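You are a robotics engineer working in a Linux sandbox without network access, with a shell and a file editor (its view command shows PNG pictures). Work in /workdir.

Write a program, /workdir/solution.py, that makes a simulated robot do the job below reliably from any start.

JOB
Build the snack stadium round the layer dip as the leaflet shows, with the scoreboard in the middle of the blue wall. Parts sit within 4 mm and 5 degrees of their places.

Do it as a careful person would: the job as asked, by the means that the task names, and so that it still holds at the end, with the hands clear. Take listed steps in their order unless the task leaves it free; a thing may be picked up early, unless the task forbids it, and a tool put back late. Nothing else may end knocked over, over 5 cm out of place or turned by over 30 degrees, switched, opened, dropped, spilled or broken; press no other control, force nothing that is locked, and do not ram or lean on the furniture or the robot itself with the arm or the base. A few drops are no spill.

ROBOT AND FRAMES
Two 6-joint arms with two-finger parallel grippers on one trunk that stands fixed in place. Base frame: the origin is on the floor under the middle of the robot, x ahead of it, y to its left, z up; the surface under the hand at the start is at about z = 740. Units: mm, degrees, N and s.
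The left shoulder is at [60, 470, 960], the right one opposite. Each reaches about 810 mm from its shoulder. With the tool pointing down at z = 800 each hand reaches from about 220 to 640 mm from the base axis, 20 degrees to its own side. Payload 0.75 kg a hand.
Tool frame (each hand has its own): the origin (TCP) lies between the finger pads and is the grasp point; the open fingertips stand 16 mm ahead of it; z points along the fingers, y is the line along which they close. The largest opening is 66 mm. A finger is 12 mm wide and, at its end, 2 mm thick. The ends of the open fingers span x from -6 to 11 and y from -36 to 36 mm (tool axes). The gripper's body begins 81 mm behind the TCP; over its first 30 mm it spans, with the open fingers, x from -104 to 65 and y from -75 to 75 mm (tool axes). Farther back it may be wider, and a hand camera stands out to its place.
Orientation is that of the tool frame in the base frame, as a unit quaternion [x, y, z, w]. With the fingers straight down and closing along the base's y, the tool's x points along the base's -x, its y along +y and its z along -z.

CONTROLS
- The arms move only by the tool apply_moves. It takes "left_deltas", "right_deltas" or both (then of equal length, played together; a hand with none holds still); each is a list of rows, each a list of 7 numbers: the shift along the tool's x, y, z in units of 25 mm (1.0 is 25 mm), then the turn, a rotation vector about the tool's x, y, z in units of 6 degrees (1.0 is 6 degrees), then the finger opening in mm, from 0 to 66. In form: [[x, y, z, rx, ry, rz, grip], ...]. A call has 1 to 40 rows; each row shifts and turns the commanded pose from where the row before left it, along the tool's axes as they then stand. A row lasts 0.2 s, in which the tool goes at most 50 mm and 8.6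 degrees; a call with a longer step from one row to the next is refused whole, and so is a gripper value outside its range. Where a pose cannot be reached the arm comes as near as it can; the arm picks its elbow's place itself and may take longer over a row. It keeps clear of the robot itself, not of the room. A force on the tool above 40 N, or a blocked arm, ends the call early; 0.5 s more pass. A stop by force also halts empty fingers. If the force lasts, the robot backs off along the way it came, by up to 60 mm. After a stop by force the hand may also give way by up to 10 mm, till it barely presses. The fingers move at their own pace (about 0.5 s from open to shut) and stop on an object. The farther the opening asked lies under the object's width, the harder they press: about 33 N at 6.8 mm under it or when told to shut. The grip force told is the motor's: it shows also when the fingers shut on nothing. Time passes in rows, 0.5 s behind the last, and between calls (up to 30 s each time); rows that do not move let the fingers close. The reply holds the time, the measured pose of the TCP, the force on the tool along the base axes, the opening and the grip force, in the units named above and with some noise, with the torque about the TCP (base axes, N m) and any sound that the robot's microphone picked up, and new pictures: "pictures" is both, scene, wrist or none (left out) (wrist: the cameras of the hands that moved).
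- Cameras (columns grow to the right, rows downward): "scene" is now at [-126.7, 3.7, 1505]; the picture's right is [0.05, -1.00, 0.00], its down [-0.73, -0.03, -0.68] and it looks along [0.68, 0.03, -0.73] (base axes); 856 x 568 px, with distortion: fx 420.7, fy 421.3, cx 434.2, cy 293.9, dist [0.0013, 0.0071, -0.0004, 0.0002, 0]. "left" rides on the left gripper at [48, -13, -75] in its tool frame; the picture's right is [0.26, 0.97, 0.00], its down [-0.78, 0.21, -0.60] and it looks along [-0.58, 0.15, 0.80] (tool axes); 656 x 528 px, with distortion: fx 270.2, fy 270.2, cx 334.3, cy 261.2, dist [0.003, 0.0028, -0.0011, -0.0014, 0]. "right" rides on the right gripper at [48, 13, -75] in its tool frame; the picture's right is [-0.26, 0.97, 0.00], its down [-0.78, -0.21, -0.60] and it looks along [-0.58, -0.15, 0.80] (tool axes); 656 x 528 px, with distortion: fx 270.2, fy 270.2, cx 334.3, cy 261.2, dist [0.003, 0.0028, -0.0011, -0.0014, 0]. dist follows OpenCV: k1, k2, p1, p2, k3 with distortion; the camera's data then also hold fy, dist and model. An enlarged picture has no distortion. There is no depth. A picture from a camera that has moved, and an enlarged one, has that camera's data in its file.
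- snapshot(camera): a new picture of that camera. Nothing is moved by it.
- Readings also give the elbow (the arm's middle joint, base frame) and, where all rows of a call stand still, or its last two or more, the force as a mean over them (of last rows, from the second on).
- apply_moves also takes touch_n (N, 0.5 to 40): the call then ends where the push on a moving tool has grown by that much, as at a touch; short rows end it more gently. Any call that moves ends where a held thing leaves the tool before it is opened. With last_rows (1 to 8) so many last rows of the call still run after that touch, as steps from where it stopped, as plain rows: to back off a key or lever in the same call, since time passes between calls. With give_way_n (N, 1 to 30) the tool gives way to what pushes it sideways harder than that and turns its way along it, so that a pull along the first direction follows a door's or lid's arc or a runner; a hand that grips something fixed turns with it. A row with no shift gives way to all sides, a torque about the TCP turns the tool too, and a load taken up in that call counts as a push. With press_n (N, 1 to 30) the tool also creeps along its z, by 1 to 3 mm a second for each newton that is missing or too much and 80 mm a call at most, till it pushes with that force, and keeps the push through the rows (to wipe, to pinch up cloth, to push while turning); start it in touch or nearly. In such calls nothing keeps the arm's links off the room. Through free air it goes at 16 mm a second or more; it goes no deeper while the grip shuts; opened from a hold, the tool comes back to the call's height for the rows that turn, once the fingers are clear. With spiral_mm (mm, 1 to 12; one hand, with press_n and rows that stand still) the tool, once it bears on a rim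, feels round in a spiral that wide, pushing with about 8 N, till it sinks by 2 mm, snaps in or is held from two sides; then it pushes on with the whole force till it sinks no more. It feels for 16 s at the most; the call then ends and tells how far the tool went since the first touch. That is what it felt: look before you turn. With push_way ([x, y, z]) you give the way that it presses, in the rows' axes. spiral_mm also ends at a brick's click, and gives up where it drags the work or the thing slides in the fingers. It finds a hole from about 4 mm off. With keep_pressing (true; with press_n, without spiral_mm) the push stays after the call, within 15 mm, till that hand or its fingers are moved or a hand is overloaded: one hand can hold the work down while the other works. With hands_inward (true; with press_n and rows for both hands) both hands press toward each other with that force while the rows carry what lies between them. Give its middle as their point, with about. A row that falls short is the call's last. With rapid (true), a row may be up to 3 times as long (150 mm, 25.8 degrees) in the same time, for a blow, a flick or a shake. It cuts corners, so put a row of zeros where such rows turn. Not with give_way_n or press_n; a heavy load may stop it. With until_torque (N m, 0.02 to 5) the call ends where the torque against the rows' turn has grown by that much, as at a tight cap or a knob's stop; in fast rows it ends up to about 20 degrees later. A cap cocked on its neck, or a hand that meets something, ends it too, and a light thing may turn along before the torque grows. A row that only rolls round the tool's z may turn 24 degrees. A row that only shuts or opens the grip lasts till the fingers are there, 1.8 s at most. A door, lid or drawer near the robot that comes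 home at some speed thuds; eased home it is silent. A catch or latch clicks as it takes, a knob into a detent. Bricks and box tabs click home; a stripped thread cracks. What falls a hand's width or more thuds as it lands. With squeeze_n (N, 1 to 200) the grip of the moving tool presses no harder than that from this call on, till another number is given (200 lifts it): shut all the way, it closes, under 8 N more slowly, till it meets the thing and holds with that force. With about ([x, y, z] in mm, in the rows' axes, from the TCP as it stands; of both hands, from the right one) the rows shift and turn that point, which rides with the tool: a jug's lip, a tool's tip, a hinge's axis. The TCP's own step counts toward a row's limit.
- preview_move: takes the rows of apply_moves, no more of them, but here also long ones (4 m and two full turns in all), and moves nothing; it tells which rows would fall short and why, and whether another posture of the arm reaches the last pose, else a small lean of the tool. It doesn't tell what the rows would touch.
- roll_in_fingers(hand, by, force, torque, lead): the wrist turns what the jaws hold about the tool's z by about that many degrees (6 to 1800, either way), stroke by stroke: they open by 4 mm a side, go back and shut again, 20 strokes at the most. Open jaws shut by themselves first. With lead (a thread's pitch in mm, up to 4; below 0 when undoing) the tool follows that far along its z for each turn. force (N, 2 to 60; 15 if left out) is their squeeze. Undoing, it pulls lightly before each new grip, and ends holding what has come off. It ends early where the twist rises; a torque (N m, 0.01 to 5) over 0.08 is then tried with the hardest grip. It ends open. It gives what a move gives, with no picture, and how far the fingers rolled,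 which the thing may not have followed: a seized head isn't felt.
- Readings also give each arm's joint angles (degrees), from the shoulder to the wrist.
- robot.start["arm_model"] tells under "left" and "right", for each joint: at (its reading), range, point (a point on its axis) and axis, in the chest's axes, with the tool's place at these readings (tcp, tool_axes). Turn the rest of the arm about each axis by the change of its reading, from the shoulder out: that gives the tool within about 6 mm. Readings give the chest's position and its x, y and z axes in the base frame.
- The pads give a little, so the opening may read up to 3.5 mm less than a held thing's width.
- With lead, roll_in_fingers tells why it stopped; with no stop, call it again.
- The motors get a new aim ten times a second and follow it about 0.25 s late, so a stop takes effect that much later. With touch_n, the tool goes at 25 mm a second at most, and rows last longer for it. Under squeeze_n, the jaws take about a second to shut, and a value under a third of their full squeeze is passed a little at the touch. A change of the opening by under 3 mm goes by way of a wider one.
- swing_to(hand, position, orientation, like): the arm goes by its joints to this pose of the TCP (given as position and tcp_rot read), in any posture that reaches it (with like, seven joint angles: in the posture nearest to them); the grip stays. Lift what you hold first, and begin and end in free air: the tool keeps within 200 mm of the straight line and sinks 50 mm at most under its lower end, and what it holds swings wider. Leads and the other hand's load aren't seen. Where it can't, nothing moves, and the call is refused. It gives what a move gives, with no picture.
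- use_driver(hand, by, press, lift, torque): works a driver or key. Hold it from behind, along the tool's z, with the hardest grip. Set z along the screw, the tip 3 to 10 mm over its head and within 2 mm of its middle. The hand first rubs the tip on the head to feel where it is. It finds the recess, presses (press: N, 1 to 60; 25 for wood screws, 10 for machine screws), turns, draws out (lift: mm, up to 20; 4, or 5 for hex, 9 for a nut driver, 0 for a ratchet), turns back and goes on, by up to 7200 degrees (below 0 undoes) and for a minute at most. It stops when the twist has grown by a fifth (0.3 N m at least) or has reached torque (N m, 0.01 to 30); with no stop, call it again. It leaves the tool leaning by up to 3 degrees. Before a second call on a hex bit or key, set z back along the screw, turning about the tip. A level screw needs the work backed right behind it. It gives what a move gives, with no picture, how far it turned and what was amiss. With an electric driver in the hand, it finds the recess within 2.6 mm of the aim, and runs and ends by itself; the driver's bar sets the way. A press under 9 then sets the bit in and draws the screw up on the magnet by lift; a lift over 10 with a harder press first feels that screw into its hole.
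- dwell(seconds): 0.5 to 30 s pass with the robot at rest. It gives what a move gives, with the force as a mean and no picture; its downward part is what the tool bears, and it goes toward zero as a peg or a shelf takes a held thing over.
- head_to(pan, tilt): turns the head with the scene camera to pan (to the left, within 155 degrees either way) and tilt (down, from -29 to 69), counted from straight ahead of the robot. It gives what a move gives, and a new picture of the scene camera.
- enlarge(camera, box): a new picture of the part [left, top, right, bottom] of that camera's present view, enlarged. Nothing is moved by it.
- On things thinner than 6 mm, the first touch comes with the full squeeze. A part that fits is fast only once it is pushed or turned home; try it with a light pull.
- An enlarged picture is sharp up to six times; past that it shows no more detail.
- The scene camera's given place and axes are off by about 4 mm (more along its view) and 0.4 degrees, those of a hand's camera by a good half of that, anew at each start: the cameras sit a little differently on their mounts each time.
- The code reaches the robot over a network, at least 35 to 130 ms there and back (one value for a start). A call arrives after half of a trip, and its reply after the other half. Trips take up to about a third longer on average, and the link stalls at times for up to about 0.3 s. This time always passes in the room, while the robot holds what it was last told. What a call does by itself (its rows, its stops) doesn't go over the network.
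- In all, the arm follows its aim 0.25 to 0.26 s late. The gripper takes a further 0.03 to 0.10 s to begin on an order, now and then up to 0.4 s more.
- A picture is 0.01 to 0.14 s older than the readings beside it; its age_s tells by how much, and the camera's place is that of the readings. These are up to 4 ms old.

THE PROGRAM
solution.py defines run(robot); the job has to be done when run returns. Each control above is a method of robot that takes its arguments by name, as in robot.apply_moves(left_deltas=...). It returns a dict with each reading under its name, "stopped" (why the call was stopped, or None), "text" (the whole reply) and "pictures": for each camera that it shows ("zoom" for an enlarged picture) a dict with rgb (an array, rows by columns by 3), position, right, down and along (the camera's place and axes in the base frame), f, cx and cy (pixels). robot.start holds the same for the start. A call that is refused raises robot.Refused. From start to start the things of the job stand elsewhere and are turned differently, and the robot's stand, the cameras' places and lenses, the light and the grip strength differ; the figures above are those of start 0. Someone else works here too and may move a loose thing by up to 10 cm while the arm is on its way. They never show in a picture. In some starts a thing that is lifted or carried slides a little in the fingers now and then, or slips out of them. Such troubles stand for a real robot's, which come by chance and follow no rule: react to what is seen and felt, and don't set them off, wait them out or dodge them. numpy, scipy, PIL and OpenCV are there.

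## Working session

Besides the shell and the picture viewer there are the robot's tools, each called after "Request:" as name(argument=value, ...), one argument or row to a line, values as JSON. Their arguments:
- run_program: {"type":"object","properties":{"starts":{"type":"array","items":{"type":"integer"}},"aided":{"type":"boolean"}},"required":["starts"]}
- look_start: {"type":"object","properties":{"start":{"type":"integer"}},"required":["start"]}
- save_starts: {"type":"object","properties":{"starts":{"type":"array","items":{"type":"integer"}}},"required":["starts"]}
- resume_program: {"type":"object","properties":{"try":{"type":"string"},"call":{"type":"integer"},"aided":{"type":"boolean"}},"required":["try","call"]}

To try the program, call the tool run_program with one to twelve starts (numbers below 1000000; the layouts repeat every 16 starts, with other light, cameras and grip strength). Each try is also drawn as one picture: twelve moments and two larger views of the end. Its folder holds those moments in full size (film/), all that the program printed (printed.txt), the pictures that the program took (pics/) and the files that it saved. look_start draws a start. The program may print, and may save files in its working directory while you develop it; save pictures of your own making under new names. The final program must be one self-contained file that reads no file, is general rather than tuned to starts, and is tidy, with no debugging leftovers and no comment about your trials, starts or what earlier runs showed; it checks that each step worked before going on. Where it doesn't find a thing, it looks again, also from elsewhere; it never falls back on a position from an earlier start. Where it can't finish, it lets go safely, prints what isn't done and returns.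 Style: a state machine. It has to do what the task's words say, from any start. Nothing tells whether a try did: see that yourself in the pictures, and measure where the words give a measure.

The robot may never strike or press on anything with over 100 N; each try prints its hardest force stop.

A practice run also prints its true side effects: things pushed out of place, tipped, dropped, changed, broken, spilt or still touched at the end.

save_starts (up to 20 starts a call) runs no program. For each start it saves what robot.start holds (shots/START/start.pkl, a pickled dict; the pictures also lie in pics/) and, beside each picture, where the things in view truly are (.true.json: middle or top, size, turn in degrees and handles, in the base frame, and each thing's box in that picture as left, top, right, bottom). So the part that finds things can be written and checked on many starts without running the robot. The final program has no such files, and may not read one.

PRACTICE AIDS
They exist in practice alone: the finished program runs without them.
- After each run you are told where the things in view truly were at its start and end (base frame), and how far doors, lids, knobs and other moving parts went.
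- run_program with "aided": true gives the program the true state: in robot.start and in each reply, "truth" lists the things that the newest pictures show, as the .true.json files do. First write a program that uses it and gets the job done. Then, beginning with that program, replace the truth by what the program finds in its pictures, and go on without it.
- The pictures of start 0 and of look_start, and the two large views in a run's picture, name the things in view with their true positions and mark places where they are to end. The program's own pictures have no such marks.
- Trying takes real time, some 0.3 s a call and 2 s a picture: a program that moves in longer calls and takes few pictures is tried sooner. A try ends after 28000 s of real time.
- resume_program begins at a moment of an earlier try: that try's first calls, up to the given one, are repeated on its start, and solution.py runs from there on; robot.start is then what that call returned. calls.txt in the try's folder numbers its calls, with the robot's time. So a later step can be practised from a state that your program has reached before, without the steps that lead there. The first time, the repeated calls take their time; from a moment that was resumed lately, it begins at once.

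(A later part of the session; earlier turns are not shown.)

```bash
cd /workdir; cat runs/022_start31/log.txt | cut -c1-200 | head -70; cat dev/log.py
```

```text
  SURVEY call 0 t0 real 12
   lost []
  CALIBRATE call 9 t13 real 293
      l n20 miss [ 0.7  1.1  0.   0.1 -0.1  0.1] F [-16.9, 13.4, -4.5] 
      l n14 miss [-0.5 -1.  -0.3 -0.   0.1 -0. ] F [-5.9, 2.5, 1.2] 
      l n23 miss [ 0.6  0.2  0.5 -0.2 -0.2 -0.2] F [10.7, -14.9, -1.2] 
      l n14 miss [-0.1 -0.2 -0.1 -0.1 -0.1  0.1] F [7.6, -12.0, -2.9] 
      l n23 miss [-0.6 -0.6  0.7  0.1  0.2 -0.2] F [-1.6, 1.2, 1.1] 
      l n35 miss [-1.8  1.3  0.9 -0.1  0.2 -0. ] F [-2.9, 2.2, -5.7] 
      l n21 miss [ 1.1  1.3  1.7  0.4 -0.3  0.1] F [10.4, 6.5, 5.2] 
    L1 x1 0.1s base 0.99x260 [ 0.2  0.   0.   0.   0.  -0. ] 
cal left [1.1 1.8 1.7 1.1 1.  1.8]
  CALIBRATE call 23 t81 real 374
      r n20 miss [-0.3 -2.1  1.   0.1  0.1 -0.1] F [-12.1, -9.3, -1.0] 
      r n14 miss [-1.4  0.8 -4.1 -0.3  0.6  0.2] F [-12.3, -6.0, -2.9] 
      r n23 miss [-0.8 -0.4  1.1  0.1 -0.   0.5] F [0.7, 0.3, -5.1] 
      r n14 miss [ 1.1  1.2  0.1 -0.1  0.2 -0.2] F [7.2, 9.9, -3.1] 
      r n23 miss [ 0.8  0.4  2.   0.2 -0.5 -0.2] F [-16.3, -12.4, -3.3] 
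      r n34 miss [ 1.4  0.9  1.9  0.2 -0.2 -0. ] F [4.7, 3.8, 2.8] 
      r n21 miss [-0.1 -0.4 -0.3 -0.   0.2 -0.1] F [8.5, -5.0, 4.4] 
    L2 x1 0.2s base 0.99x260 [-0.  0.  0.  0.  0.  0.] 
cal right [1.3 1.  0.7 0.7 1.8 0.8]
  CHOOSE call 37 t118 real 431
ERRAND corner post[349. 168.]->aside cpu7 l(0,0,36|h-0 t-0 o16v)0.0
  APPROACH call 43 t118 real 461
      l n21 miss [ 1.9  0.2  1.  -0.1 -0.2  0.1] F [1.0, -1.5, 4.9] 
    L3 x1 0.6s corner po 0.95x260/0.91x260 [ 0.4 -0.  -0.2  0.  -0.  -1. ] | l[ 0.3 -0.3  0.5]w41.9c[-0. -0. -0.] 
  GRASP call 48 t134 real 474
      l n4 miss [ 0.2  0.1  0.6  0.   0.1 -0.1] F [-2.3, 2.7, 2.3] 
    L4 x1 0.4s corner po 0.97x260/0.92x260 [ 0.  -0.1 -0.1 -0.1  0.  -0.2] | l[0.  0.1 0.2]w41.9c[-0. -0. -0.] 
      l n14 miss [ 1.3 -0.2  1.7  0.   0.1 -0.2] F [1.6, -1.8, 4.1] 
      l n3 miss [ 0.   0.3 -0.1  0.  -0.   0.1] F [2.9, -3.8, 3.8] 
  LIFT call 54 t142 real 488
      l n8 miss [-1.8  1.3 -1.7  0.3  0.2 -0.1] F [-0.2, 0.6, -8.5] 
    L5 x1 0.4s corner po 0.94x260/0.86x84 [-0.6  0.1 -0.7 -0.3 -0.5  0.7] | l[ 0.1  0.  -0.2]w24.8c[-0.  0. -0.] 
  ROUTE call 57 t145 real 496
   route l(0,0,36|h-0 t-0 o16v)0.1 [325. 200. 740.]
  CARRY call 57 t145 real 502
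      l n22 miss [ 1.   0.6  0.3 -0.4 -0.2  0.4] F [8.7, -8.6, -0.6] 
    L6 x1 0.1s corner po 0.92x260/0.89x139 [ 0.3 -0.1 -0.5  0.2  0.4  0.2] | l[ 1.2 -0.6  0.3]w24.8c[ 0. -0. -0.] ERR[  0.1  -2.1 152.7  -0.4   0.7   0.1] 
      l n15 miss [ 0.7 -0.6  1.1 -0.3 -0.3 -0.2] F [1.8, -2.3, 4.6] 
    L7 x1 0.1s corner po 0.92x260/0.95x112 [-0.   0.  -0.1 -0.  -0.1 -0.1] | l[-0.4  0.3 -0.4]w24.8c[ 0. -0. -0.] ERR[-0.  -0.6 12.7 -0.3 -0.  -0.1] 
  SET_DOWN call 64 t158 real 533
      l n4 miss [-1.2  0.1  0.4 -0.   0.1 -0.3] F [0.3, -1.0, 3.5] 
      l n5 miss [-1.   0.4  2.1  0.2  0.3  0.2] F [-6.5, 7.8, 10.5] 
      l n9 miss [-1.9 -0.  -3.3  0.2  0.5 -0.3] F [-0.6, -0.2, -7.8] 
    L8 x1 0.1s corner po 0.96x260/0.94x260 [ 0.4 -0.1 -0.2  0.1 -0.1  0. ] | l[ 0.4  0.  -0.1]w41.8c[-0. -0. -0.] 
  CHOOSE call 71 t166 real 550
ERRAND base[528.  -2.]->drag cpu0 l(60,-125,31|h180 t-40 o16v)0.7
  APPROACH call 71 t166 real 550
      l n15 miss [ 3.4 -0.3  2.3 -0.4 -0.2 -0.1] F [1.7, -1.8, 4.7] 
    L9 x1 0.1s base 0.99x260/0.99x260 [-0.  -0.   0.1 -0.   0.   0. ] | l[0.4 0.3 0.5]w49.9c[ 0.  -0.1  0. ] 
  GRASP call 76 t172 real 565
      l n9 miss [0.3 1.  0.1 0.1 0.3 0.2] F [-8.3, 10.9, 5.3] 
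    L10 x1 0.1s base 0.99x205/0.99x260 [-0. -0. -0.  0.  0. -0.] | l[-0.3  0.1  0.4]w49.9c[ 0.  -0.1  0. ] 
      l n5 miss [-0.4 -0.7  1.8 -0.3 -0.3 -0.1] F [-5.1, 6.2, 5.4] 
      l n3 miss [-1.1  0.3 -0.8  0.1  0.2  0.3] F [-6.4, 7.1, 4.6] 
  DRAG call 82 t180 real 578
      l n13 miss [11.3  7.3  0.2 -0.  -0.5  1.2] F [14.3, -13.6, -9.3] 
      l n9 miss [-0.8  0.8 -1.1 -0.  -0.1 -0.2] F [1.9, -3.1, -8.3] 
      l n28 miss [-1.2  0.3 -1.7  0.1  0.5  0.5] F [10.8, 4.3, 4.8] 
    L11 x1 0.1s base 0.99x260 [-0.8  0.6  0.   0.   0.  -0.1] 
  CHOOSE call 88 t194 real 600
ERRAND corner post[356. 276.]->aside cpu3 l(0,0,46|h-90 t-0 o16v)0.0
  APPROACH call 94 t194 real 614
      l n18 miss [ 0.1  1.6 -0.6  0.4  0.2  0.3] F [1.4, -0.5, 3.7] 
    L12 x1 0.1s corner po 0.97x260/0.95x260 [ 0.  -0.  -0.1 -0.1  0.1  0.4] | l[0.7 0.4 0.2]w41.8c[-0.  0. -0.] 
  GRASP call 99 t204 real 626
      l n4 miss [-0.2  0.9 -0.2  0.5  0.  -0.3] F [1.8, -1.7, 5.1] 
    L13 x1 0.1s corner po 0.97x260/0.97x260 [ 0.1  0.  -0.1  0.1 -0.  -0.2] | l[ 0.2  0.1 -0.2]w41.8c[-0.  0. -0.] 


# ---- development only ----
import pickle,traceback,time,builtins,os
np.set_printoptions(precision=1,suppress=True,linewidth=220)
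D6=np.array([1,1,1,57.3,57.3,57.3])
LOG=open('log.txt','w',buffering=1)
def log(*a): builtins.print(*a,file=LOG)
def print(*a):
    log('>>>',*a)
    if not str(a[0]).endswith('placed'): builtins.print(f'[{G.calls} L{G.n}]',*a)
class G: calls=0;n=0;B=None;looks=[];sends=[];picno={};t0=time.time();state=None;stop=None
class Counting:
    def __init__(s,r): s._r=r;s.start=r.start;s.Refused=r.Refused
    def __getattr__(s,n):
        f=getattr(s._r,n)
        def g(**k):
            G.calls+=1;r=f(**k);G.last=r if "time" in r else G.last
            for p in r.get('pictures',{}).values(): G.picno[id(p['rgb'])]=G.calls
            return r
        return g
def say(m):
    if m.arm is None: return 'NONE'
    t=m.grasp.tool;return f"{m.arm.hand[0]}({t[0,3]:.0f},{t[1,3]:.0f},{t[2,3]:.0f}|h{np.degrees(np.arctan2(-t[0,1],t[1,1])):.0f} t{np.degrees(np.arcsin(-t[2,0])):.0f} o{m.opening-m.grasp.width:.0f}{'v' if m.way[2]>.999 else 'z'}){m.cost:.1f}"+(' pinch' if m.grasp.squared else '')
def drawn(pic,sights):
    im=pic.rgb.copy()
    for s in sights:
        if s.picture is pic and s.count:
            for p,w in zip(s.pixels,getattr(s,'support',np.zeros(s.count))): cv2.circle(im,(int(p[0]*16),int(p[1]*16)),14,(0,255,0) if w>0.5 else (255,0,255),-1,cv2.LINE_AA,4)
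    return im
def state_of(B):
    W=B.world;T=W.parts+W.arms;ix=lambda t:None if t is None else T.index(t)
    return dict(parts=[(p.place,ix(p.on),p.rise,p.shifts) for p in W.parts],holds=[(p.anchor,p.grasp and vars(p.grasp)|dict(squared=None)) for p in W.parts],names=[s.name for s in W.seats],seats=[ix(s.part) for s in W.seats],
        arms=[{k:copy.deepcopy(getattr(a,k)) for k in('q','aim','errors','stand','grip','load','width','learned','white','synced')} for a in W.arms],
        head=W.overview and (W.overview.camera.world,W.overview.white),prepared=B.foreman.prepared,calls=G.calls)
def restore(B,S):
    W=B.world;T=W.parts+W.arms
    for p,(pl,on,rise,sh) in zip(W.parts,S['parts']): p.place,p.on,p.rise,p.shifts=pl,None if on is None else T[on],rise,sh
    for s,i in zip(W.seats,S['seats']): s.part=None if i is None else T[i]
    for a,d in zip(W.arms,S['arms']):
        a.assume(d['errors'])
        for k,v in d.items(): setattr(a,k,v)
    B.foreman.prepared=S['prepared']
_pinit=Picture.__init__
def pinit(s,data,white=None): _pinit(s,data,white);s.no=G.picno.get(id(data['rgb']));s.data={k:v for k,v in data.items() if k!='rgb'}
Picture.__init__=pinit
_look=World.look
def look(s,*a,**k): G.seen=_look(s,*a,**k);G.tries=getattr(G,'tries',0)+1;return G.seen
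World.look=look
_confirm=World.confirm
def confirm(s,pictures,doubts,*a,**k):
    G.n+=1;G.tries=0;T=s.parts+s.arms;before={t:(t.world if t in s.arms else t.place) for t in doubts};t0=time.time()
    G.looks.append(dict(n=G.n,state=G.state,S=state_of(G.B),doubts=[(T.index(t),d) for t,d in doubts.items()],pics=[(p.no,p.arm and p.arm.hand,p.data) for p in pictures]))
    try: return _confirm(s,pictures,doubts,*a,**k)
    finally:
        im=np.hstack([cv2.resize(drawn(p,s.sights),None,fx=528/p.rgb.shape[0],fy=528/p.rgb.shape[0],interpolation=cv2.INTER_AREA)[:528] for p in pictures])
        cv2.imwrite(f'L{G.n:03d}.jpg',im[...,::-1],[1,88])
        out=[]
        for t in doubts:
            if t in s.arms: out.append(f'{t.hand[0]}{twist_between(before[t],t.world)[:3]}w{t.width}'+''.join(f'c{twist_between(t.linkage.forward(t.q)@t.mount,p.told)[:3]}' for p in pictures if p.arm is t))
            else:
                sg=[g for g in s.sights if g.shape is t.shape and (t.on in s.arms or np.abs(g.frame.prior-before[t]).max()<1e-6)]
                out.append(f"{t.name[:9]} {'/'.join(f'{g.agreement:.2f}x{g.count}' for g in sg)} {twist_between(before[t],t.place)*D6}")
        e=G.B.errand;mf=''
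        if e and e.turn is not None and G.state in('CARRY','ALIGN','PECK','BACK_OFF','PUSH','RELEASE'): mf=f'ERR{twist_between(np.eye(4),inverse(G.B.goal)@e.part.world)*D6} '+aimed()
        log(f'    L{G.n} x{G.tries} {time.time()-t0:.1f}s',' | '.join(out),mf)
World.confirm=confirm
_send=Arm.send
def send(s,aims):
    q0=s.q.copy()
    try: _send(s,aims)
    finally: G.sends.append((G.calls,G.state,s.hand,np.array(aims),q0,s.q.copy(),s.load,s.reply['time'],s.reply[s.hand+'_wrist_force'],s.learned.copy()))
Arm.send=send
_follow=Arm.follow
def follow(s,path,learn=True):
    _follow(s,path,learn)
    log(f'      {s.hand[0]} n{len(path)} miss',twist_between(s.pose_at(path[-1]),s.world)*D6,'F',s.reply[s.hand+'_wrist_force'],aimed())
def aimed():
    B=G.B
    return f'h{B.heights.max()-B.errand.seat.rim:.1f} a{B.aiming.miss:.2f}' if G.state in('ALIGN','PECK','PUSH','BACK_OFF') else ''
_shake=Arm.shake
def shake(s,change):
    q=s.q+change;_shake(s,change);d=(s.q-q)/DEG
    log(f'      {s.hand[0]} n0 S',' '.join(f"{'W_ERPT'[j] if change[j] else 'wserpt'[j]}{d[j]:.2f}".replace('0.','.') for j in range(6) if change[j] or abs(d[j])>.06),aimed())
Arm.shake=shake
Arm.follow=follow
_cal=Arm.calibrate
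def cal(s,views): r=_cal(s,views);log('cal',s.hand,r);return r
Arm.calibrate=cal
def save():
    pickle.dump(dict(looks=G.looks,sends=G.sends,start=G.B.robot.start,states=G.states),open('log.pkl','wb'))
G.states={}
def traced(name):
    old=getattr(Builder,name)
    def new(s):
        G.state=name.upper();t=time.process_time()
        if name=='choose': G.states[G.calls]=state_of(s);save()
        log(f'  {G.state} call {G.calls} t{G.last["time"] if G.calls else 0:.0f} real {time.time()-G.t0:.0f}')
        if G.stop and G.stop(s,name): return State.DONE
        r=old(s);e=s.errand
        if name=='choose' and r is State.APPROACH: log(f'ERRAND {e.part.name}{e.part.world[:2,3].round()}->{e.seat.name if e.seat else "drag" if e.end is not None else "aside"} cpu{time.process_time()-t:.0f}',say(e.move))
        if name=='route': log('   route',say(e.move),e.move.place[:3,3])
        if name in('survey','search'): log('   lost',[p.name for p in s.world.lost])
        return r
    setattr(Builder,name,new)
for st in State:
    if st is not State.DONE: traced(st.name.lower())
def begin(robot):
    G.B=Builder(Counting(robot));return State.SURVEY
def run(robot):
    try:
        st=begin(robot);G.B.run(st)
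    except Exception: builtins.print(traceback.format_exc()[-300:]);log(traceback.format_exc())
    save();builtins.print('seats',sum(s.part is not None for s in G.B.world.seats),'calls',G.calls,'real',round(time.time()-G.t0))
```

```bash
cd /workdir; cat src/p7c_foreman.py src/p7d_aiming.py
```

```text
# ---------------------------------------------------------------------------
# Errands: what to do next, so that every part and every seat is within reach
# ---------------------------------------------------------------------------

EASY = 5.0
WORTH_A_DRAG = 6.0
PULLS = (24.0, 43.0)
TUGS = [turn_about(2, heading * DEG) @ X * pull for pull in (90, 70, 45) for heading in (180, 200, 160, 220, 140)]
SITE = np.array([box(185, 142, (0, BASE_TOP)), box(179, 136, (0, 160))])
SPARE_SPOTS = np.array([(x, y, 0.0) for x in range(250, 581, 15) for y in range(-500, 651, 25)])


@dataclass
class Errand:
    """A part to be taken by a move, and then seated, dragged to an end pose, or else put aside."""
    part: Part
    move: Move
    seat: Seat = None
    planner: Planner = None
    passes: int = 0
    end: np.ndarray = None
    turn: np.ndarray = None
    held: Grasp = None
    hold: np.ndarray = None
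    routes: int = 0
    misses: int = 0
    slope: float = 0.0
    lesson: float = 0.0
    offset: tuple = (0.0, 0.0)


def dragged(part, point, pull):
    """Where a flat part ends when it is pulled over the table by one of its points."""
    lever = carry(part.world, point) * (1, 1, 0) - part.world[:3, 3] * (1, 1, 0)
    size = 0.27 * np.linalg.norm(np.ptp(part.shape.bounds, axis=0)[:2])
    turn = np.cross(lever, pull) / (size ** 2 + lever @ lever)
    return nudged(part.world, np.r_[pull - np.cross(turn, lever), turn])


class Foreman:
    def __init__(self, world):
        self.world = world
        self.reserved = []
        self.base_plan = None
        self.prepared = False

    def next_errand(self, seat):
        """An errand on the way to filling a seat, or None if there is no way."""
        errand = None if self.prepared else self.base_errand() or self.stranded_errand()
        self.prepared = errand is None
        if errand:
            return errand
        world, planners = self.world, self.planners(seat)
        if seat.kind.pinches:
            fair = 2 * EASY + min((planner.least_cost for planner in planners), default=0)
            errand = self.delivery(planners, 0, fair)
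            if not errand and seat.kind.count == 1:
                errand = self.delivery(planners, 1, fair + HANDOVER_COST)
            for part in sorted(world.free(seat.kind), key=lambda part: (part.shifts, abs(part.world[1, 3] - world.base.world[1, 3]))):
                errand = errand or self.fetching(part)
        return errand or self.delivery(planners, 1) or self.delivery(planners, 2) or self.tugging(seat) or self.unblocking(seat)

    def planners(self, seat, away=()):
        """A planner for each free part. Of a pair, the choice of one also decides which is left for the other seat."""
        world, last = self.world, self.last_seat(seat.kind)
        planners = [Planner(world, seat, world.obstacles([part, *away]), part) for part in world.free(seat.kind)]
        if seat.kind.count == len(planners) == 2 and last is not seat:
            for planner, other in zip(planners, planners[::-1]):
                planner.aftermath = min(Planner(world, last, self.foreseen(last), other.part).take(1).cost, 60)
        return planners

    def unblocking(self, seat):
        """Put aside a small part that stands in the way of a delivery."""
        small = [part for part in self.small_parts if part.kind is not seat.kind]
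        ideal = small and self.delivery(self.planners(seat, small), 2)
        if not ideal:
            return None
        self.reserved += ideal.move.swept
        return self.fetching(min(small, key=lambda part: Solids(ideal.move.swept).gap(part.shape.solid, part.world)[0]))

    def delivery(self, planners, passes, limit=np.inf):
        """The cheapest errand that takes one of some parts to the seat, with so many handovers at most."""
        best = None
        for planner in planners:
            move = planner.take(passes, limit - planner.aftermath)
            if move.cost + planner.aftermath < limit:
                best, limit = Errand(planner.part, move, planner.seat, planner, passes), move.cost + planner.aftermath
        return best

    def foreseen(self, seat):
        """What will stand about when a seat's turn comes, less the free parts of its own kind."""
        world = self.world
        earlier = world.seats[:world.seats.index(seat)]
        used = [part for part in world.known if any(part.kind is other.kind for other in (*earlier, seat))]
        return world.obstacles(used) + [(other.kind.shape.solid, other.goal(world.base)) for other in earlier]

    def last_seat(self, kind):
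        return [seat for seat in self.world.seats if seat.kind is kind][-1]

    @property
    def small_parts(self):
        return [part for part in self.world.known if part.kind.pinches and part.on is None]

    # Bringing the far seats within reach

    def awkwardness(self, place, limit=np.inf):
        """How hard the far seats would be to fill if the base stood at this place."""
        world, total = self.world, 0.0
        for seat in reversed([seat for seat in world.seats if seat.place[1, 3] > 0]):
            built = [(other.kind.shape.solid, place @ other.place) for other in world.seats[:world.seats.index(seat)]]
            moved = replace(seat, place=inverse(world.base.world) @ place @ seat.place)
            planner = Planner(world, moved, world.room() + built + [(world.base.shape.solid, place)])
            total += min(planner.least_cost, 100)
            if total >= limit:
                break
        return total

    def plan_base(self):
        """The grasps and the end pose for drawing the base nearer, if that is worth while."""
        world, base = self.world, self.world.base
        others = Solids(world.things([base, *self.small_parts]))
        best, plan = self.awkwardness(base.world) - WORTH_A_DRAG, ()
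        for pull, x in itertools.product(PULLS, (0, 60, -60)):
            grasps = [grasp for grasp in base.kind.grasps if grasp.tool[0, 3] == x]
            end = dragged(base, grasps[0].tool[:3, 3], -pull * X)
            if best > 0 and others.gap(SITE, end)[0] > 4:
                cost = self.awkwardness(end, best)
                if cost < best:
                    best, plan = cost - 1, (grasps, end)
        return plan

    def base_errand(self):
        if self.base_plan is None:
            self.base_plan = self.plan_base()
        return self.handling(self.world.base, *self.base_plan) if self.base_plan and not self.world.base.shifts else None

    # Bringing the far parts within reach

    def stranded_errand(self):
        """Fetch a part that the growing stadium would cut off."""
        for part in sorted(self.small_parts, key=lambda part: part.place[0, 3]):
            seat = self.last_seat(part.kind)
            later = self.grip(part, part.kind.grasps, self.foreseen(seat))
            errand = later.cost > EASY and self.fetching(part)
            if errand:
                return errand
        return None

    def tugging(self, seat):
        """Draw a tray nearer that stands too far off to be lifted."""
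        world = self.world
        part = next((part for part in world.free(seat.kind) if part.kind.tugs and part.on is None and part.shifts < 3), None)
        if part is None:
            return None
        others, obstacles, rated = Solids(world.things([part])), world.obstacles([part]), []
        for shift in TUGS:
            way = shifted(part.world, np.outer(np.linspace(0, 1, 9), shift))
            gaps = others.gap(part.shape.solid, way)
            if gaps.min() > min(4, gaps[0] - 0.5):
                takes = [move for arm in world.arms for move in rate_moves(arm, part.shape, part.kind.grasps, way[-1], obstacles, part.rise)]
                rated.append((min(cheapest(takes).cost, 100) + closeness(gaps[-1] / 2), way[-1]))
        errands = (self.handling(part, part.kind.tugs, end) for _, end in sorted(rated, key=lambda entry: entry[0]))
        return next(filter(None, errands), None)

    def fetching(self, part, depth=0):
        """Put a small part aside, after drawing the holder back if it is in the hand's way."""
        world, holder = self.world, self.world.holder
        if part not in self.small_parts or part.shifts > 1 or depth > 2:
            return None
        grasps = part.kind.grasps + part.kind.pinches
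        best, end = self.grip(part, grasps, world.obstacles(self.small_parts)).cost, None
        if holder.place is not None and not holder.shifts:
            group = [holder, *world.riders(holder)]
            others = Solids(world.things(self.small_parts + group) + [(SITE, world.base.world)])
            for pull in PULLS:
                shift = -pull * holder.world[:3, 0] * np.sign(holder.world[0, 0])
                moved = [(other.shape.solid, shifted(other.world, shift)) for other in group]
                if best > EASY and min(others.gap(*solid)[0] for solid in moved) > 3:
                    cost = self.grip(part, grasps, world.obstacles(self.small_parts + group) + moved).cost
                    if cost < best - 3:
                        best, end = cost, shifted(holder.world, shift)
        return end is not None and self.handling(holder, holder.kind.grasps, end, depth) or self.handling(part, grasps, None, depth)

    def grip(self, part, grasps, obstacles, end=None):
        """The best move to take a part, or to drag it to an end pose and leave it there."""
        riding = [rider.shape.solid for rider in self.world.riders(part)]
        staying = [(boxes, place) for boxes, place in obstacles if not any(boxes is solid for solid in riding)]
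        moves = []
        for arm in self.world.arms:
            taking = rate_moves(arm, part.shape, grasps, part.world, obstacles, part.rise * (end is None))
            leaving = taking if end is None else rate_moves(arm, part.shape, grasps, end, staying, 0)
            moves += [replace(move, cost=max(move.cost, last.cost) + part.holding(arm, move.grasp))
                      for move, last in zip(taking, leaving) if move.arm and last.arm]
        return cheapest(moves)

    def handling(self, part, grasps, end=None, depth=0):
        """The errand to drag a part or put it aside, or one that first clears the way for that."""
        world = self.world
        small = [other for other in self.small_parts if other is not part]
        ideal, actual = (self.grip(part, grasps, world.obstacles([part, *away]), end) for away in (small, []))
        if not ideal.arm:
            return None
        places = [part.world] if end is None else [part.world, end]
        swept = [solid for place in places for solid in replace(ideal, place=place).swept]
        run_over = [] if end is None else [other for other in small if Solids(solids_of([other])).gap(part.shape.solid, end)[0] < 8]
        if not run_over and actual.cost <= ideal.cost + 2:
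            return Errand(part, actual, end=end)
        self.reserved += swept + [(part.shape.solid, places[-1])]
        nearest = min(run_over or small, key=lambda other: Solids(swept).gap(other.shape.solid, other.world)[0])
        return self.fetching(nearest, depth + 1) or (Errand(part, actual, end=end) if actual.arm and not run_over else None)

    def spare_move(self, part, arm, held):
        """Where a hand can leave a part on the table so that it is easy to take on to its seat."""
        world = self.world
        seat = world.next_seat
        seat, detour = (seat, 3 * EASY) if seat.kind is part.kind else (self.last_seat(part.kind), 3 * EASY / part.kind.count)
        radius = np.abs(part.shape.bounds[:, :2]).max()
        spots = SPARE_SPOTS[world.bare(SPARE_SPOTS, 0.5 * radius + 12)]
        places = shifted(upright(z=TABLE), spots)[:, None] @ np.array([upright(yaw=yaw) for yaw in range(0, 360, 15)])
        gaps = Solids(world.things([part]) + self.reserved).gap(part.shape.solid, places)
        room = Solids(world.obstacles([part])).gap(hand_boxes(held.width + 2 * PLAYS[1], arm.side), places @ held.tool)
        crowding = (closeness((gaps - 8) / 2) + closeness(room)).reshape(places.shape[:2])
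        planner = Planner(world, seat, self.foreseen(seat))
        bounds = {taker: planner.holding[taker] + np.minimum(planner.finish[taker], detour) for taker in world.arms}
        wanted = {taker: np.argsort(bounds[taker])[:24] for taker in world.arms}
        bounds = {taker: bounds[taker][wanted[taker]] for taker in world.arms}
        costs = crowding + arm.strain(places @ held.tool) + np.min(
            [taker.strain(places @ part.kind.grasps[index].tool) + bound
             for taker in world.arms for index, bound in zip(wanted[taker], bounds[taker])], axis=0).clip(max=50)
        options = [(row, column) for row in range(len(spots)) for column in np.argsort(costs[row])[:4]]
        best = Move()
        for option in sorted(options, key=costs.__getitem__)[:200]:
            if costs[option] >= best.cost - GOOD_ENOUGH:
                break
            place = places[option]
            move = rate_moves(arm, part.shape, [held], place, world.obstacles([part]), LIFT)[0]
            if move.arm:
                obstacles = planner.obstacles + solids_of([other for other in world.free(part.kind) if other is not part])
                again = min(taking.cost + bound for taker in world.arms for taking, bound in zip(rate_moves(
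                    taker, part.shape, [part.kind.grasps[index] for index in wanted[taker]], place, obstacles, part.rise), bounds[taker]))
                best = cheapest([best, replace(move, cost=move.cost + crowding[option] + min(again, 50))])
        return best


# ---------------------------------------------------------------------------
# Aiming a held part at its socket
# ---------------------------------------------------------------------------

TRIMMING_JOINTS = [list(joints) for count in (1, 2, 3) for joints in itertools.combinations((0, 2, 3, 4, 5), count)]
DICE = np.random.default_rng(0).normal(size=(300, 6))


class Aiming:
    """Where a part's foot would cross the rim if the shoulder alone let it down, in parts of the socket's play."""

    def __init__(self, part, seat, aim):
        arm, foot, small = part.on, part.sole, 1e-3

        def placed(q):
            return inverse(aim) @ arm.pose_at(q) @ part.place

        q, nod = arm.q, np.eye(6)[SHOULDER] * small
        q = q + nod * (seat.rim - placed(q)[2, 3]) / (placed(q + nod) - placed(q))[2, 3]
        offsets = carry(placed(q), foot) - foot
        slopes = np.array([carry(placed(q + step), foot) - foot - offsets for step in np.eye(6) * small]) / small
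        arc = slopes[SHOULDER] / slopes[SHOULDER, :, 2:]
        crossing = (offsets - arc * (offsets[:, 2:] - seat.rim))[:, :2]
        self.misses = (crossing / seat.play).ravel()
        self.slopes = ((slopes - arc * slopes[..., 2:])[..., :2] / seat.play).reshape(6, -1)
        self.miss = np.abs(self.misses).max()
        self.far = np.abs(crossing).max() > 3.5 or lean_of(placed(q)) > 1.3 or abs(yaw_of(placed(q))) > 1.8

    def correction(self):
        """The change of a few joints that is most likely to line the part up, given how they scatter."""
        options = []
        for joints in TRIMMING_JOINTS:
            slopes, change = self.slopes[joints], np.zeros(6)
            change[joints] = np.linalg.solve(slopes @ slopes.T + np.eye(len(joints)) * (0.5 / DEG) ** 2, -slopes @ self.misses)
            outcomes = self.misses + (change + DICE * SCATTER * np.where(change, 1, 0.6)) @ self.slopes
            options.append((np.mean(1 / (1 + (np.abs(outcomes).max(1) / 0.6) ** 6)), change))
        return max(options, key=lambda option: option[0])[1]
```

```bash
cd /workdir; sed -n 1,300p src/p8_builder.py
```

```text
# ---------------------------------------------------------------------------
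# The state machine
# ---------------------------------------------------------------------------

BASE_DOUBT = spread((1.5, 1.5, 0), (0, 0, 0.4))
SEATED_DOUBT = spread((0.8, 0.8, 0.3), (0.4, 0.4, 2))
LEFT_DOUBT = spread((1.2, 1.2, 2), (1.5, 1.5, 2))
HOVER = 8.5
DIPS = (6.0, 9.0)
MOST_LAG = 6.0
MOST_SHAKES = 18
MOST_MISSES = 7
MOST_ROUTES = 8
MOST_SETBACKS = 12
MOST_REWORK = 3
SURVEY_PANS = (0, 12, -12)
SEARCH_OFFSETS = 1.2 * np.array([(0, 0), (0, 0), (0, 0), (1, 0), (-1, 0), (0, 1), (0, -1),
                                 (0, 0), (0, 0), (1, 1), (-1, -1), (1, -1), (-1, 1), (0, 0)])

# Where a hand looks for lost parts from: its place, to its own side, and its heading.
SWEEP_VIEWS = [((430, 540, 1030), 0), ((470, 290, 1030), 0), ((450, 60, 1030), -25), ((330, 200, 1030), -60)]

# Views of the base for calibrating an arm: heading, tilt, distance and the aim's offset to the arm's side.
CALIBRATION_VIEWS = [(0, 0, 200, 120), (-60, 15, 190, 90), (60, 20, 190, 90), (0, 35, 220, 0), (-115, -10, 170, 120), (90, 0, 170, 140)]


class State(Enum):
    SURVEY = auto()
    CALIBRATE = auto()
    CHOOSE = auto()
    APPROACH = auto()
    GRASP = auto()
    DRAG = auto()
    LIFT = auto()
    ROUTE = auto()
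    MEET = auto()
    TAKE_OVER = auto()
    CARRY = auto()
    ALIGN = auto()
    PECK = auto()
    PUSH = auto()
    BACK_OFF = auto()
    RELEASE = auto()
    SET_DOWN = auto()
    RECOVER = auto()
    REGAIN = auto()
    SEARCH = auto()
    SWEEP = auto()
    INSPECT = auto()
    GIVE_UP = auto()
    DONE = auto()


TAKING = (State.APPROACH, State.GRASP, State.DRAG, State.LIFT, State.MEET, State.TAKE_OVER)
PUTTING = (State.CARRY, State.ALIGN, State.PECK, State.PUSH, State.BACK_OFF, State.RELEASE, State.SET_DOWN)


class Builder:
    """Each state is a method of its name that returns the next state."""

    def __init__(self, robot):
        self.robot = robot
        self.world = World(robot)
        self.foreman = Foreman(self.world)
        self.errand = None
        self.setbacks = self.rework = 0

    def run(self, state=State.SURVEY):
        while state is not State.DONE:
            try:
                state = getattr(self, state.name.lower())()
            except (Setback, self.robot.Refused, ValueError, ArithmeticError) as setback:
                print(f"{state.name}: {setback}")
                state = self.after_setback(state)

    def after_setback(self, state):
        if state in TAKING:
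            self.part.bad_takes.append(self.move)
        if state in PUTTING:
            self.part.bad_puts.append(self.move)
        self.setbacks += 1
        if self.setbacks < MOST_SETBACKS:
            return State.RECOVER
        return State.DONE if state is State.GIVE_UP else State.GIVE_UP

    # What the states share

    @property
    def part(self):
        return self.errand.part

    @property
    def move(self):
        return self.errand.move

    @property
    def arm(self):
        return self.errand.move.arm

    def travel(self, arm, tool):
        arm.assume(arm.errors)
        Pilot(self.world, arm).go(tool)

    def park(self, arm):
        if max(gap_between(arm.world, arm.parked)) > 30:
            self.travel(arm, arm.parked)
        if not arm.synced:
            arm.sync(arm.q)

    def view_table(self):
        """A new picture of the whole table, with the empty hands out of the way."""
        for arm in self.world.arms:
            if not self.world.cargo(arm):
                self.park(arm)
        return self.world.panorama()

    def observe(self, arms, doubts, focus, least=SURE):
        """Correct some parts, the first of which must show, from these hands' cameras and the head's."""
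        pictures = [self.world.hand_picture(arm) for arm in arms] + [self.world.scene_picture(focus)]
        self.world.confirm(pictures, {**doubts, **{arm: HAND_DOUBT for arm in arms}}, least)
        return pictures[-1]

    def observe_target(self, focus):
        """Look at the part that a hand is about to take, and aim the move at it."""
        part = self.part
        if part.on in self.world.arms:
            picture = self.observe(self.world.arms, {part: part.hold_doubt()}, focus)
        else:
            picture = self.observe([self.arm], {part: STANDING_DOUBT}, focus, SURE if self.setbacks else FAIR)
        self.move.place = part.world
        return picture

    def observe_hold(self):
        self.observe([self.part.on], {self.part: self.part.hold_doubt()}, self.part.corners)

    def observe_seat(self, close=False):
        """Look at the part together with what it goes into; closely, if its foot is small."""
        world, part, seat = self.world, self.part, self.errand.seat
        doubts = {part: part.hold_doubt() if part.on is self.arm else LEFT_DOUBT}
        if seat.depth:
            doubts.update({world.base: BASE_DOUBT, **{host.part: SEATED_DOUBT for host in seat.hosts}})
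        pictures = [world.hand_picture(self.arm),
                    world.scene_picture(np.vstack([part.corners, carry(self.goal, part.shape.corners)]))]
        if close and seat.depth and np.abs(part.sole).max() < 20:
            mouth = corners_of(box(20, 20, (seat.rim - 10, seat.rim + 30)))
            pictures.append(world.close_up(pictures[0], carry(self.goal, mouth)))
        world.confirm(pictures, {**doubts, self.arm: HAND_DOUBT})
        for host in seat.hosts:
            host.restrain()

    @property
    def goal(self):
        return self.errand.seat.goal(self.world.base) @ self.errand.turn

    @property
    def aim(self):
        """The goal, moved a little when the part keeps missing its socket."""
        return self.goal @ upright(*self.errand.offset)

    @property
    def aiming(self):
        return Aiming(self.part, self.errand.seat, self.aim)

    @property
    def heights(self):
        """How high the corners of the part's foot are over their places."""
        return carry(inverse(self.goal) @ self.part.world, self.part.sole)[:, 2]

    @property
    def slope(self):
        """How much higher the part's foot is at the end that its x points to."""
        return self.heights @ (-0.5, -0.5, 0.5, 0.5)

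    @property
    def lean(self):
        return lean_of(inverse(self.goal) @ self.part.world)

    @property
    def drift(self):
        """How far the part has shifted or turned in the fingers since its way was planned."""
        return max(gap_between(inverse(self.errand.hold), inverse(self.part.place)))

    @property
    def laden(self):
        return self.errand is not None and self.part.on in self.world.arms

    def tool_at(self, height):
        return shifted(self.aim, Z * height) @ inverse(self.part.place)

    def let_go(self, move):
        """Stop pressing, open the fingers and back out."""
        arm = move.arm
        arm.load = 0.0
        arm.relax()
        arm.set_grip(move.opening)
        near, far = (shifted(arm.world, move.way * distance) for distance in WAY_OUT[-2:])
        arm.line(arm.eased(near, 10), arm.eased(far, 30))

    # Getting ready

    def survey(self):
        world = self.world
        for arm in world.arms:
            arm.sync(arm.angles_for(arm.parked))
        world.aim_head(SURVEY_PANS[self.setbacks % len(SURVEY_PANS)])
        finder = Finder(world.panorama())
        world.find_base(finder)
        if world.base.place is None:
            raise Setback("the base is not to be seen")
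        world.level_head(finder.picture)
        world.find_lost(finder)
        return State.CALIBRATE

    def calibrate(self):
        """Find out where one arm's hand and camera truly are, from looks at the base."""
        world, base = self.world, self.world.base
        arm = next(arm for arm in world.arms if not arm.calibrated)
        bearing = np.arctan2(*(carry(base.world, -60 * arm.side * X) - arm.linkage.shoulder)[1::-1]) / DEG
        views, before = [], base.place
        for heading, tilt, distance, offset in CALIBRATION_VIEWS:
            turn = tool_turn(bearing + heading * arm.side, tilt)
            place = carry(base.world, (-offset * arm.side, -20, BASE_TOP)) - turn @ unit(Z - 0.2 * X) * distance
            place[2] = max(place[2], world.headroom + 20) + 10 * (self.setbacks % 3)
            self.travel(arm, arm.eased(pose(place, turn)))
            views += world.locate_camera(arm)
        self.park(arm)
        self.observe([], {base: BASE_DOUBT}, base.corners)
        if max(gap_between(before, base.place)) > 2:
            raise Setback("the base has been moved")
        if len(views) < 4:
            raise Setback(f"the {arm.hand} camera does not show the base well")
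        arm.calibrate(views)
        return self.resume(bool(world.lost))

    def resume(self, sweep=False):
        if self.laden:
            return State.ROUTE
        if not all(arm.calibrated for arm in self.world.arms):
            return State.CALIBRATE
        return State.SWEEP if sweep else State.CHOOSE

    def choose(self):
        seat, self.errand = self.world.next_seat, None
        if seat is None:
            return State.INSPECT
        self.errand = self.foreman.next_errand(seat)
        if self.errand is None:
            raise Setback(f"no {seat.kind.name} can be brought to its place")
        if self.errand.seat is None and self.errand.end is None:
            self.view_table()
        return State.APPROACH

    # Taking a part

    def approach(self):
        """Bring the open hand to where it sees the part, and check that nothing has been moved."""
        world, arm, part, planned = self.world, self.arm, self.part, self.move.place
        if part.on not in world.arms:
            self.park(world.other(arm))
        hover = self.move.backed(WAY_OUT[-1])
        self.travel(arm, arm.eased(shifted(hover, Z * max(0.0, TABLE + 115 - hover[2, 3]))))
        arm.set_grip(self.move.opening)
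        if part.on in world.arms:
            self.observe_target(part.corners)
            return State.GRASP
        arm.refresh()
        picture = self.observe_target(carry(pose(self.move.tool[:3, 3]), corners_of(box(90, 130, (-30, 30)))))
        near = [other for other in world.known if other is not part and other.kind.loose and other.on is None]
        for other in world.recheck(picture, near):
            raise Setback(f"the {other.name} has been moved")
        if max(gap_between(planned, part.world)) > 10:
            return State.CHOOSE
        return State.GRASP

    def grasp(self):
        world, arm, part, move = self.world, self.arm, self.part, self.move
        distances = np.arange(15.0, WAY_OUT[-1] + 1, 5)
        clear = Solids(solids_of([part])).gap(finger_boxes(0), move.backed(distances[:, None])) > 4
        distance = distances[np.argmax(clear) if clear.any() else -1]
        arm.line(*(arm.eased(move.backed(step), 30) for step in (max(distance, WAY_OUT[-2]), distance)))
        self.observe_target(part.corners)
        things = Solids(world.things() + world.other(arm).solids())
        if things.gap(hand_boxes(move.opening, arm.side), move.backed(WAY_OUT[:, None])).min() < -0.5:
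            raise Setback(f"there is no room to grasp the {part.name}")
        arm.settle(arm.eased(move.backed(distance), 30), 1.5, 2)
        arm.line(move.tool, speed=0.15)
        arm.settle(move.tool, 1.5, 2)
        arm.settle(move.tool, 3.0, 2)
        if gap_between(arm.world, move.tool)[0] > 5:
            raise Setback(f"the fingers do not get round the {part.name}")
        arm.set_grip(0.0)
        square = move.grasp.squared or move.grasp
        if not square.width - 6 < arm.width < move.grasp.width + 4:
            raise Setback(f"the fingers have not closed on the {part.name}")
        self.errand.held = square if arm.width < square.width + 1 else move.grasp
        if self.errand.end is not None:
            return State.DRAG
        return State.TAKE_OVER if part.on in world.arms else State.LIFT

    def drag(self):
```

```bash
cd /workdir; sed -n 301,600p src/p8_builder.py
```

```text
        world, arm, part, end = self.world, self.arm, self.part, self.errand.end
        riders, hold = world.riders(part), inverse(arm.world) @ part.world
        for rider in riders:
            rider.move_to(part)
        part.shifts += 1
        try:
            arm.line(end @ inverse(hold), speed=0.1, learn=False)
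        finally:
            part.place = standing(arm.world @ hold)
            for rider in riders:
                rider.move_to(None)
        self.let_go(self.move)
        self.foreman.reserved = []
        self.park(arm)
        picture = world.scene_picture(np.vstack([other.corners for other in (part, *riders)]))
        world.confirm([picture], {part: spread((4, 4, 0), (0, 0, 2))})
        world.recheck(picture, riders)
        return State.CHOOSE

    def lift(self):
        arm, part = self.arm, self.part
        held = self.errand.held
        part.take(arm, held, inverse(arm.world) @ part.world if held is self.move.grasp else inverse(held.tool))
        arm.load = part.kind.mass
        arm.line(arm.eased(shifted(arm.world, Z * part.rise), 10), speed=0.15)
        self.observe_hold()
        return State.ROUTE

    def route(self):
        """Decide, from how the part now sits in the hand, whether to put it down or to pass it on."""
        world, errand, part = self.world, self.errand, self.part
        arm, errand.hold = part.on, part.place
        errand.routes += 1
        if errand.routes % MOST_ROUTES == 0:
            raise Setback(f"the {part.name} keeps shifting in the fingers")
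        off = max(gap_between(part.grasp.tool, inverse(part.place)))
        actual = replace(part.grasp, tool=inverse(part.place), guiding=part.grasp.guiding + (off / 8) ** 2)
        grasps = [actual] * bool(off > 4) + [part.grasp] * bool(off < 10)
        if off > 12:
            errand.passes = 2
        move, planner = Move(), errand.planner
        for passes, held in itertools.product(range(max(errand.passes, 0), errand.passes + 1 if part.kind.pinches else 3), grasps):
            if planner and not move.arm:
                move = planner.onward(arm, held, planner.rate_puts(arm, [held])[0], passes)
        for held in grasps:
            if not move.arm and not part.kind.foot:
                move, errand.planner = self.foreman.spare_move(part, arm, held), None
                errand.seat = move.arm and Seat("spare place", part.kind, inverse(world.base.world) @ move.place, 0, (0, 0))
        if not move.arm:
            raise Setback(f"there is no way on for the {part.name}")
        errand.move = move
        if move.arm is not arm:
            errand.passes -= 1
            return State.MEET
        errand.turn = inverse(errand.seat.goal(world.base)) @ move.place
        return State.CARRY

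    def meet(self):
        self.park(self.arm)
        self.travel(self.part.on, self.move.place @ inverse(self.part.place))
        self.observe_hold()
        self.move.place = self.part.world
        return State.APPROACH

    def take_over(self):
        arm, part, giver = self.arm, self.part, self.part.on
        opening = min(part.grasp.width + 2 * PLAYS[0], WIDEST)
        part.take(arm, self.errand.held, inverse(arm.world) @ part.world)
        self.let_go(Move(arm=giver, opening=opening, way=-giver.world[:3, 2]))
        arm.load = part.kind.mass
        self.park(giver)
        self.observe_hold()
        return State.ROUTE

    # Seating a part

    def carry(self):
        arm, height = self.arm, self.errand.seat.depth + LIFT
        self.park(self.world.other(arm))
        self.travel(arm, Pilot(self.world, arm).over(self.tool_at(height)))
        arm.refresh()
        self.observe_seat()
        if self.drift > 4:
            return State.ROUTE
        Pilot(self.world, arm).sink(self.tool_at(height))
        self.observe_seat(close=True)
        return State.ALIGN if self.errand.seat.depth else State.SET_DOWN

    def align(self):
        """Hover just over the socket, till a look shows the part lined up with it."""
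        for _ in range(3):
            if self.drift > 8:
                return State.ROUTE
            self.hover()
            self.observe_seat(close=True)
            if self.aiming.miss < 0.8:
                return State.PECK
        self.hover()
        return State.PECK

    def hover(self):
        arm, seat = self.arm, self.errand.seat
        for count in range(MOST_SHAKES):
            aiming, low = self.aiming, self.heights.min()
            if aiming.far and count % 6 < 2:
                over = arm.nodded(arm.reach(self.tool_at(seat.rim)), self.goal[:3, 3], seat.funnel + HOVER)
                arm.swing([over], 0.1)
            elif abs(low - seat.depth - HOVER - 1) > 4.5:
                arm.nod(self.goal[:3, 3], seat.depth + HOVER - low)
            elif aiming.miss > 0.55 + 0.025 * count:
                arm.shake(aiming.correction())
            else:
                return

    def peck(self):
        """Dip the foot into the socket, and see whether it has gone in or stands on the rim."""
        arm, rim = self.arm, self.errand.seat.rim
        self.errand.slope = self.slope
        for dip in DIPS:
            arm.nod(self.goal[:3, 3], rim - dip - self.heights.max(), learn=False)
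            self.observe_seat(close=True)
            if self.heights.max() < rim - 2 and self.lean < 4:
                return State.PUSH
            if self.heights.max() > rim - 1:
                break
        return State.BACK_OFF

    def push(self):
        """Let the part down step by step, as long as it follows and stays upright."""
        arm, rim, start = self.arm, self.errand.seat.rim, self.heights.mean()
        for height in [*np.linspace(start, -2, int(max(start, 0) / 22) + 2)[1:], -6]:
            arm.line(self.tool_at(height), speed=0.15, learn=False)
            self.observe_seat(close=True)
            if height < 0 and self.heights.max() < (2.0 if height > -4 else min(rim - 6, 8)):
                return State.RELEASE
            if self.lean > 4 or self.heights.mean() > max(height, 0) + MOST_LAG + 6 * (height < 0):
                break
        return State.BACK_OFF

    def back_off(self):
        """Lift the part off again. An end that has caught on the rim tells which way to aim; else try each way in turn."""
        arm, errand, seat = self.arm, self.errand, self.errand.seat
        errand.misses += 1
        tipped = self.slope - errand.slope
        if abs(tipped) > 3:
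            errand.lesson = np.clip(errand.lesson - 0.8 * np.sign(tipped), -2, 2)
        errand.offset = (errand.lesson, 0) + SEARCH_OFFSETS[errand.misses % len(SEARCH_OFFSETS)] * seat.play * (abs(tipped) <= 3)
        if self.heights.min() < seat.rim - 8:
            arm.line(shifted(arm.world, Z * (seat.rim - self.heights.min())), speed=0.15, learn=False)
        arm.nod(self.goal[:3, 3], np.clip(seat.depth + HOVER - self.heights.min(), 0, 30), learn=False)
        if errand.misses % MOST_MISSES == 0:
            raise Setback(f"the {self.part.name} does not go into its place")
        self.observe_seat(close=True)
        return State.ALIGN

    def release(self):
        world, part, seat = self.world, self.part, self.errand.seat
        part.on, part.place = world.base, inverse(world.base.world) @ self.goal
        part.rise = seat.depth + LIFT
        self.let_go(self.move)
        self.observe_seat()
        if not world.sits(part, seat, 1 + 0.04 * self.setbacks):
            raise Setback(f"the {part.name} does not sit in its place")
        seat.part, self.setbacks = part, 0
        print(f"{seat.name}: placed")
        return State.CHOOSE

    def set_down(self):
        """Stand the part on a spare place of the table."""
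        arm, part = self.arm, self.part
        arm.settle(self.tool_at(LIFT / 2), 1.5, 1)
        for beyond in (2, 5):
            if self.heights.min() > 0.7:
                arm.line(self.tool_at(-beyond), speed=0.1, learn=False)
        part.on, part.place = None, standing(part.world)
        part.shifts += 1
        part.rise = FREE_RISE
        self.let_go(self.move)
        self.observe([arm], {part: STANDING_DOUBT}, part.corners)
        return State.CHOOSE

    # When things go wrong, and at the end

    def recover(self):
        self.clear_hands()
        if self.laden:
            return State.REGAIN
        self.errand = None
        return State.SURVEY if self.world.base.place is None else State.SEARCH

    def clear_hands(self):
        """Note a part that has slipped out, park the empty hands, and raise a laden one."""
        world, move = self.world, self.move if self.errand else Move()
        if self.laden and self.part.slipped:
            self.part.on.load = 0.0
            world.forget(self.part)
        empty = [arm for arm in world.arms if not world.cargo(arm) and max(gap_between(arm.world, arm.parked)) > 30]
        for arm in empty:
            self.let_go(move if arm is move.arm else Move(arm=arm, opening=arm.grip, way=-arm.world[:3, 2]))
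        for arm in empty:
            self.park(arm)
        if self.laden:
            Pilot(world, self.part.on).rise()

    def regain(self):
        """Take the held part to the side, see anew how it sits in the hand, and plan afresh."""
        world, errand, part, arm = self.world, self.errand, self.part, self.part.on
        world.find_hold(part)
        pilot = Pilot(world, arm)
        aside = pose((390, 450 * arm.side, 1060), tool_turn((20 * (self.setbacks % 3) - 30) * arm.side, 20))
        self.travel(arm, pilot.over(arm.eased(pilot.levelled(aside))))
        if not arm.synced:
            arm.sync(arm.q)
        if not world.find_hold(part):
            raise Setback(f"the {part.name} does not show in the {arm.hand} hand")
        if errand.planner:
            errand.planner, errand.passes = Planner(world, errand.seat, world.obstacles([part]), part), 2
        return State.SEARCH

    def search(self):
        """Check where everything is, and look for what is lost."""
        world, before = self.world, self.world.base.place
        world.take_stock(Finder(self.view_table()))
        for part in self.foreman.small_parts:
            part.shifts = min(part.shifts, 1)
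        if max(gap_between(before, world.base.place)) > 5:
            world.base.shifts, self.foreman = 0, Foreman(world)
        return self.resume(bool(world.lost))

    def sweep(self):
        """Look for lost parts from elsewhere, with the hands' cameras."""
        world = self.world
        for arm in world.arms:
            for (x, y, z), heading in SWEEP_VIEWS:
                if world.lost:
                    self.travel(arm, arm.eased(pose((x, y * arm.side, z), tool_turn(heading * arm.side, 40))))
                    world.find_lost(Finder(world.hand_picture(arm)))
            self.park(arm)
        return State.CHOOSE

    def inspect(self):
        """Look the stadium over, and seat again what has left its place and carries nothing."""
        world = self.world
        for arm in world.arms:
            self.park(arm)
        seated = [seat.part for seat in world.seats]
        picture = world.scene_picture(np.vstack([part.corners for part in (world.base, *seated)]))
        world.confirm([picture], {world.base: BASE_DOUBT})
        gone = world.recheck(picture, seated)
        doubtful = [seat for seat in world.seats if seat.part in gone or not world.sits(seat.part, seat, 1.35)]
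        hosts = [host for seat in world.seats for host in seat.hosts]
        for seat in doubtful:
            print(f"The {seat.name} seems to be out of place.")
            if seat not in hosts and self.rework < MOST_REWORK:
                seat.part = None
        if world.next_seat:
            self.rework += 1
            return State.SEARCH
        if not doubtful:
            print("The stadium is built.")
        return State.DONE

    def give_up(self):
        print("Not done:", ", ".join(seat.name for seat in self.world.seats if seat.part is None))
        self.clear_hands()
        if self.laden:
            self.lay_down()
        return State.DONE

    def lay_down(self):
        """Leave the held part on a bare spot of the table, whichever way up it is."""
        world, part, arm = self.world, self.part, self.part.on
        pilot = Pilot(world, arm)
        shifts = SPARE_SPOTS - part.corners.mean(0) * (1, 1, 0) + Z * (TABLE + 2 - pilot.lowest(arm.world))
        tools = shifted(arm.world, shifts)
        room = np.min([pilot.things.gap(boxes, tools @ place) for boxes, place in pilot.bodies], axis=0)
        tool = tools[np.argmin(arm.strain(tools) + closeness(room / 2) + 20 * ~world.bare(SPARE_SPOTS, 30))]
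        self.travel(arm, shifted(tool, Z * LIFT))
        arm.line(tool, speed=0.1)
        part.move_to(None)
        self.let_go(Move(arm=arm, opening=min(part.grasp.width + 2 * PLAYS[0], WIDEST), way=Z))
        self.park(arm)


def run(robot):
    Builder(robot).run()
```

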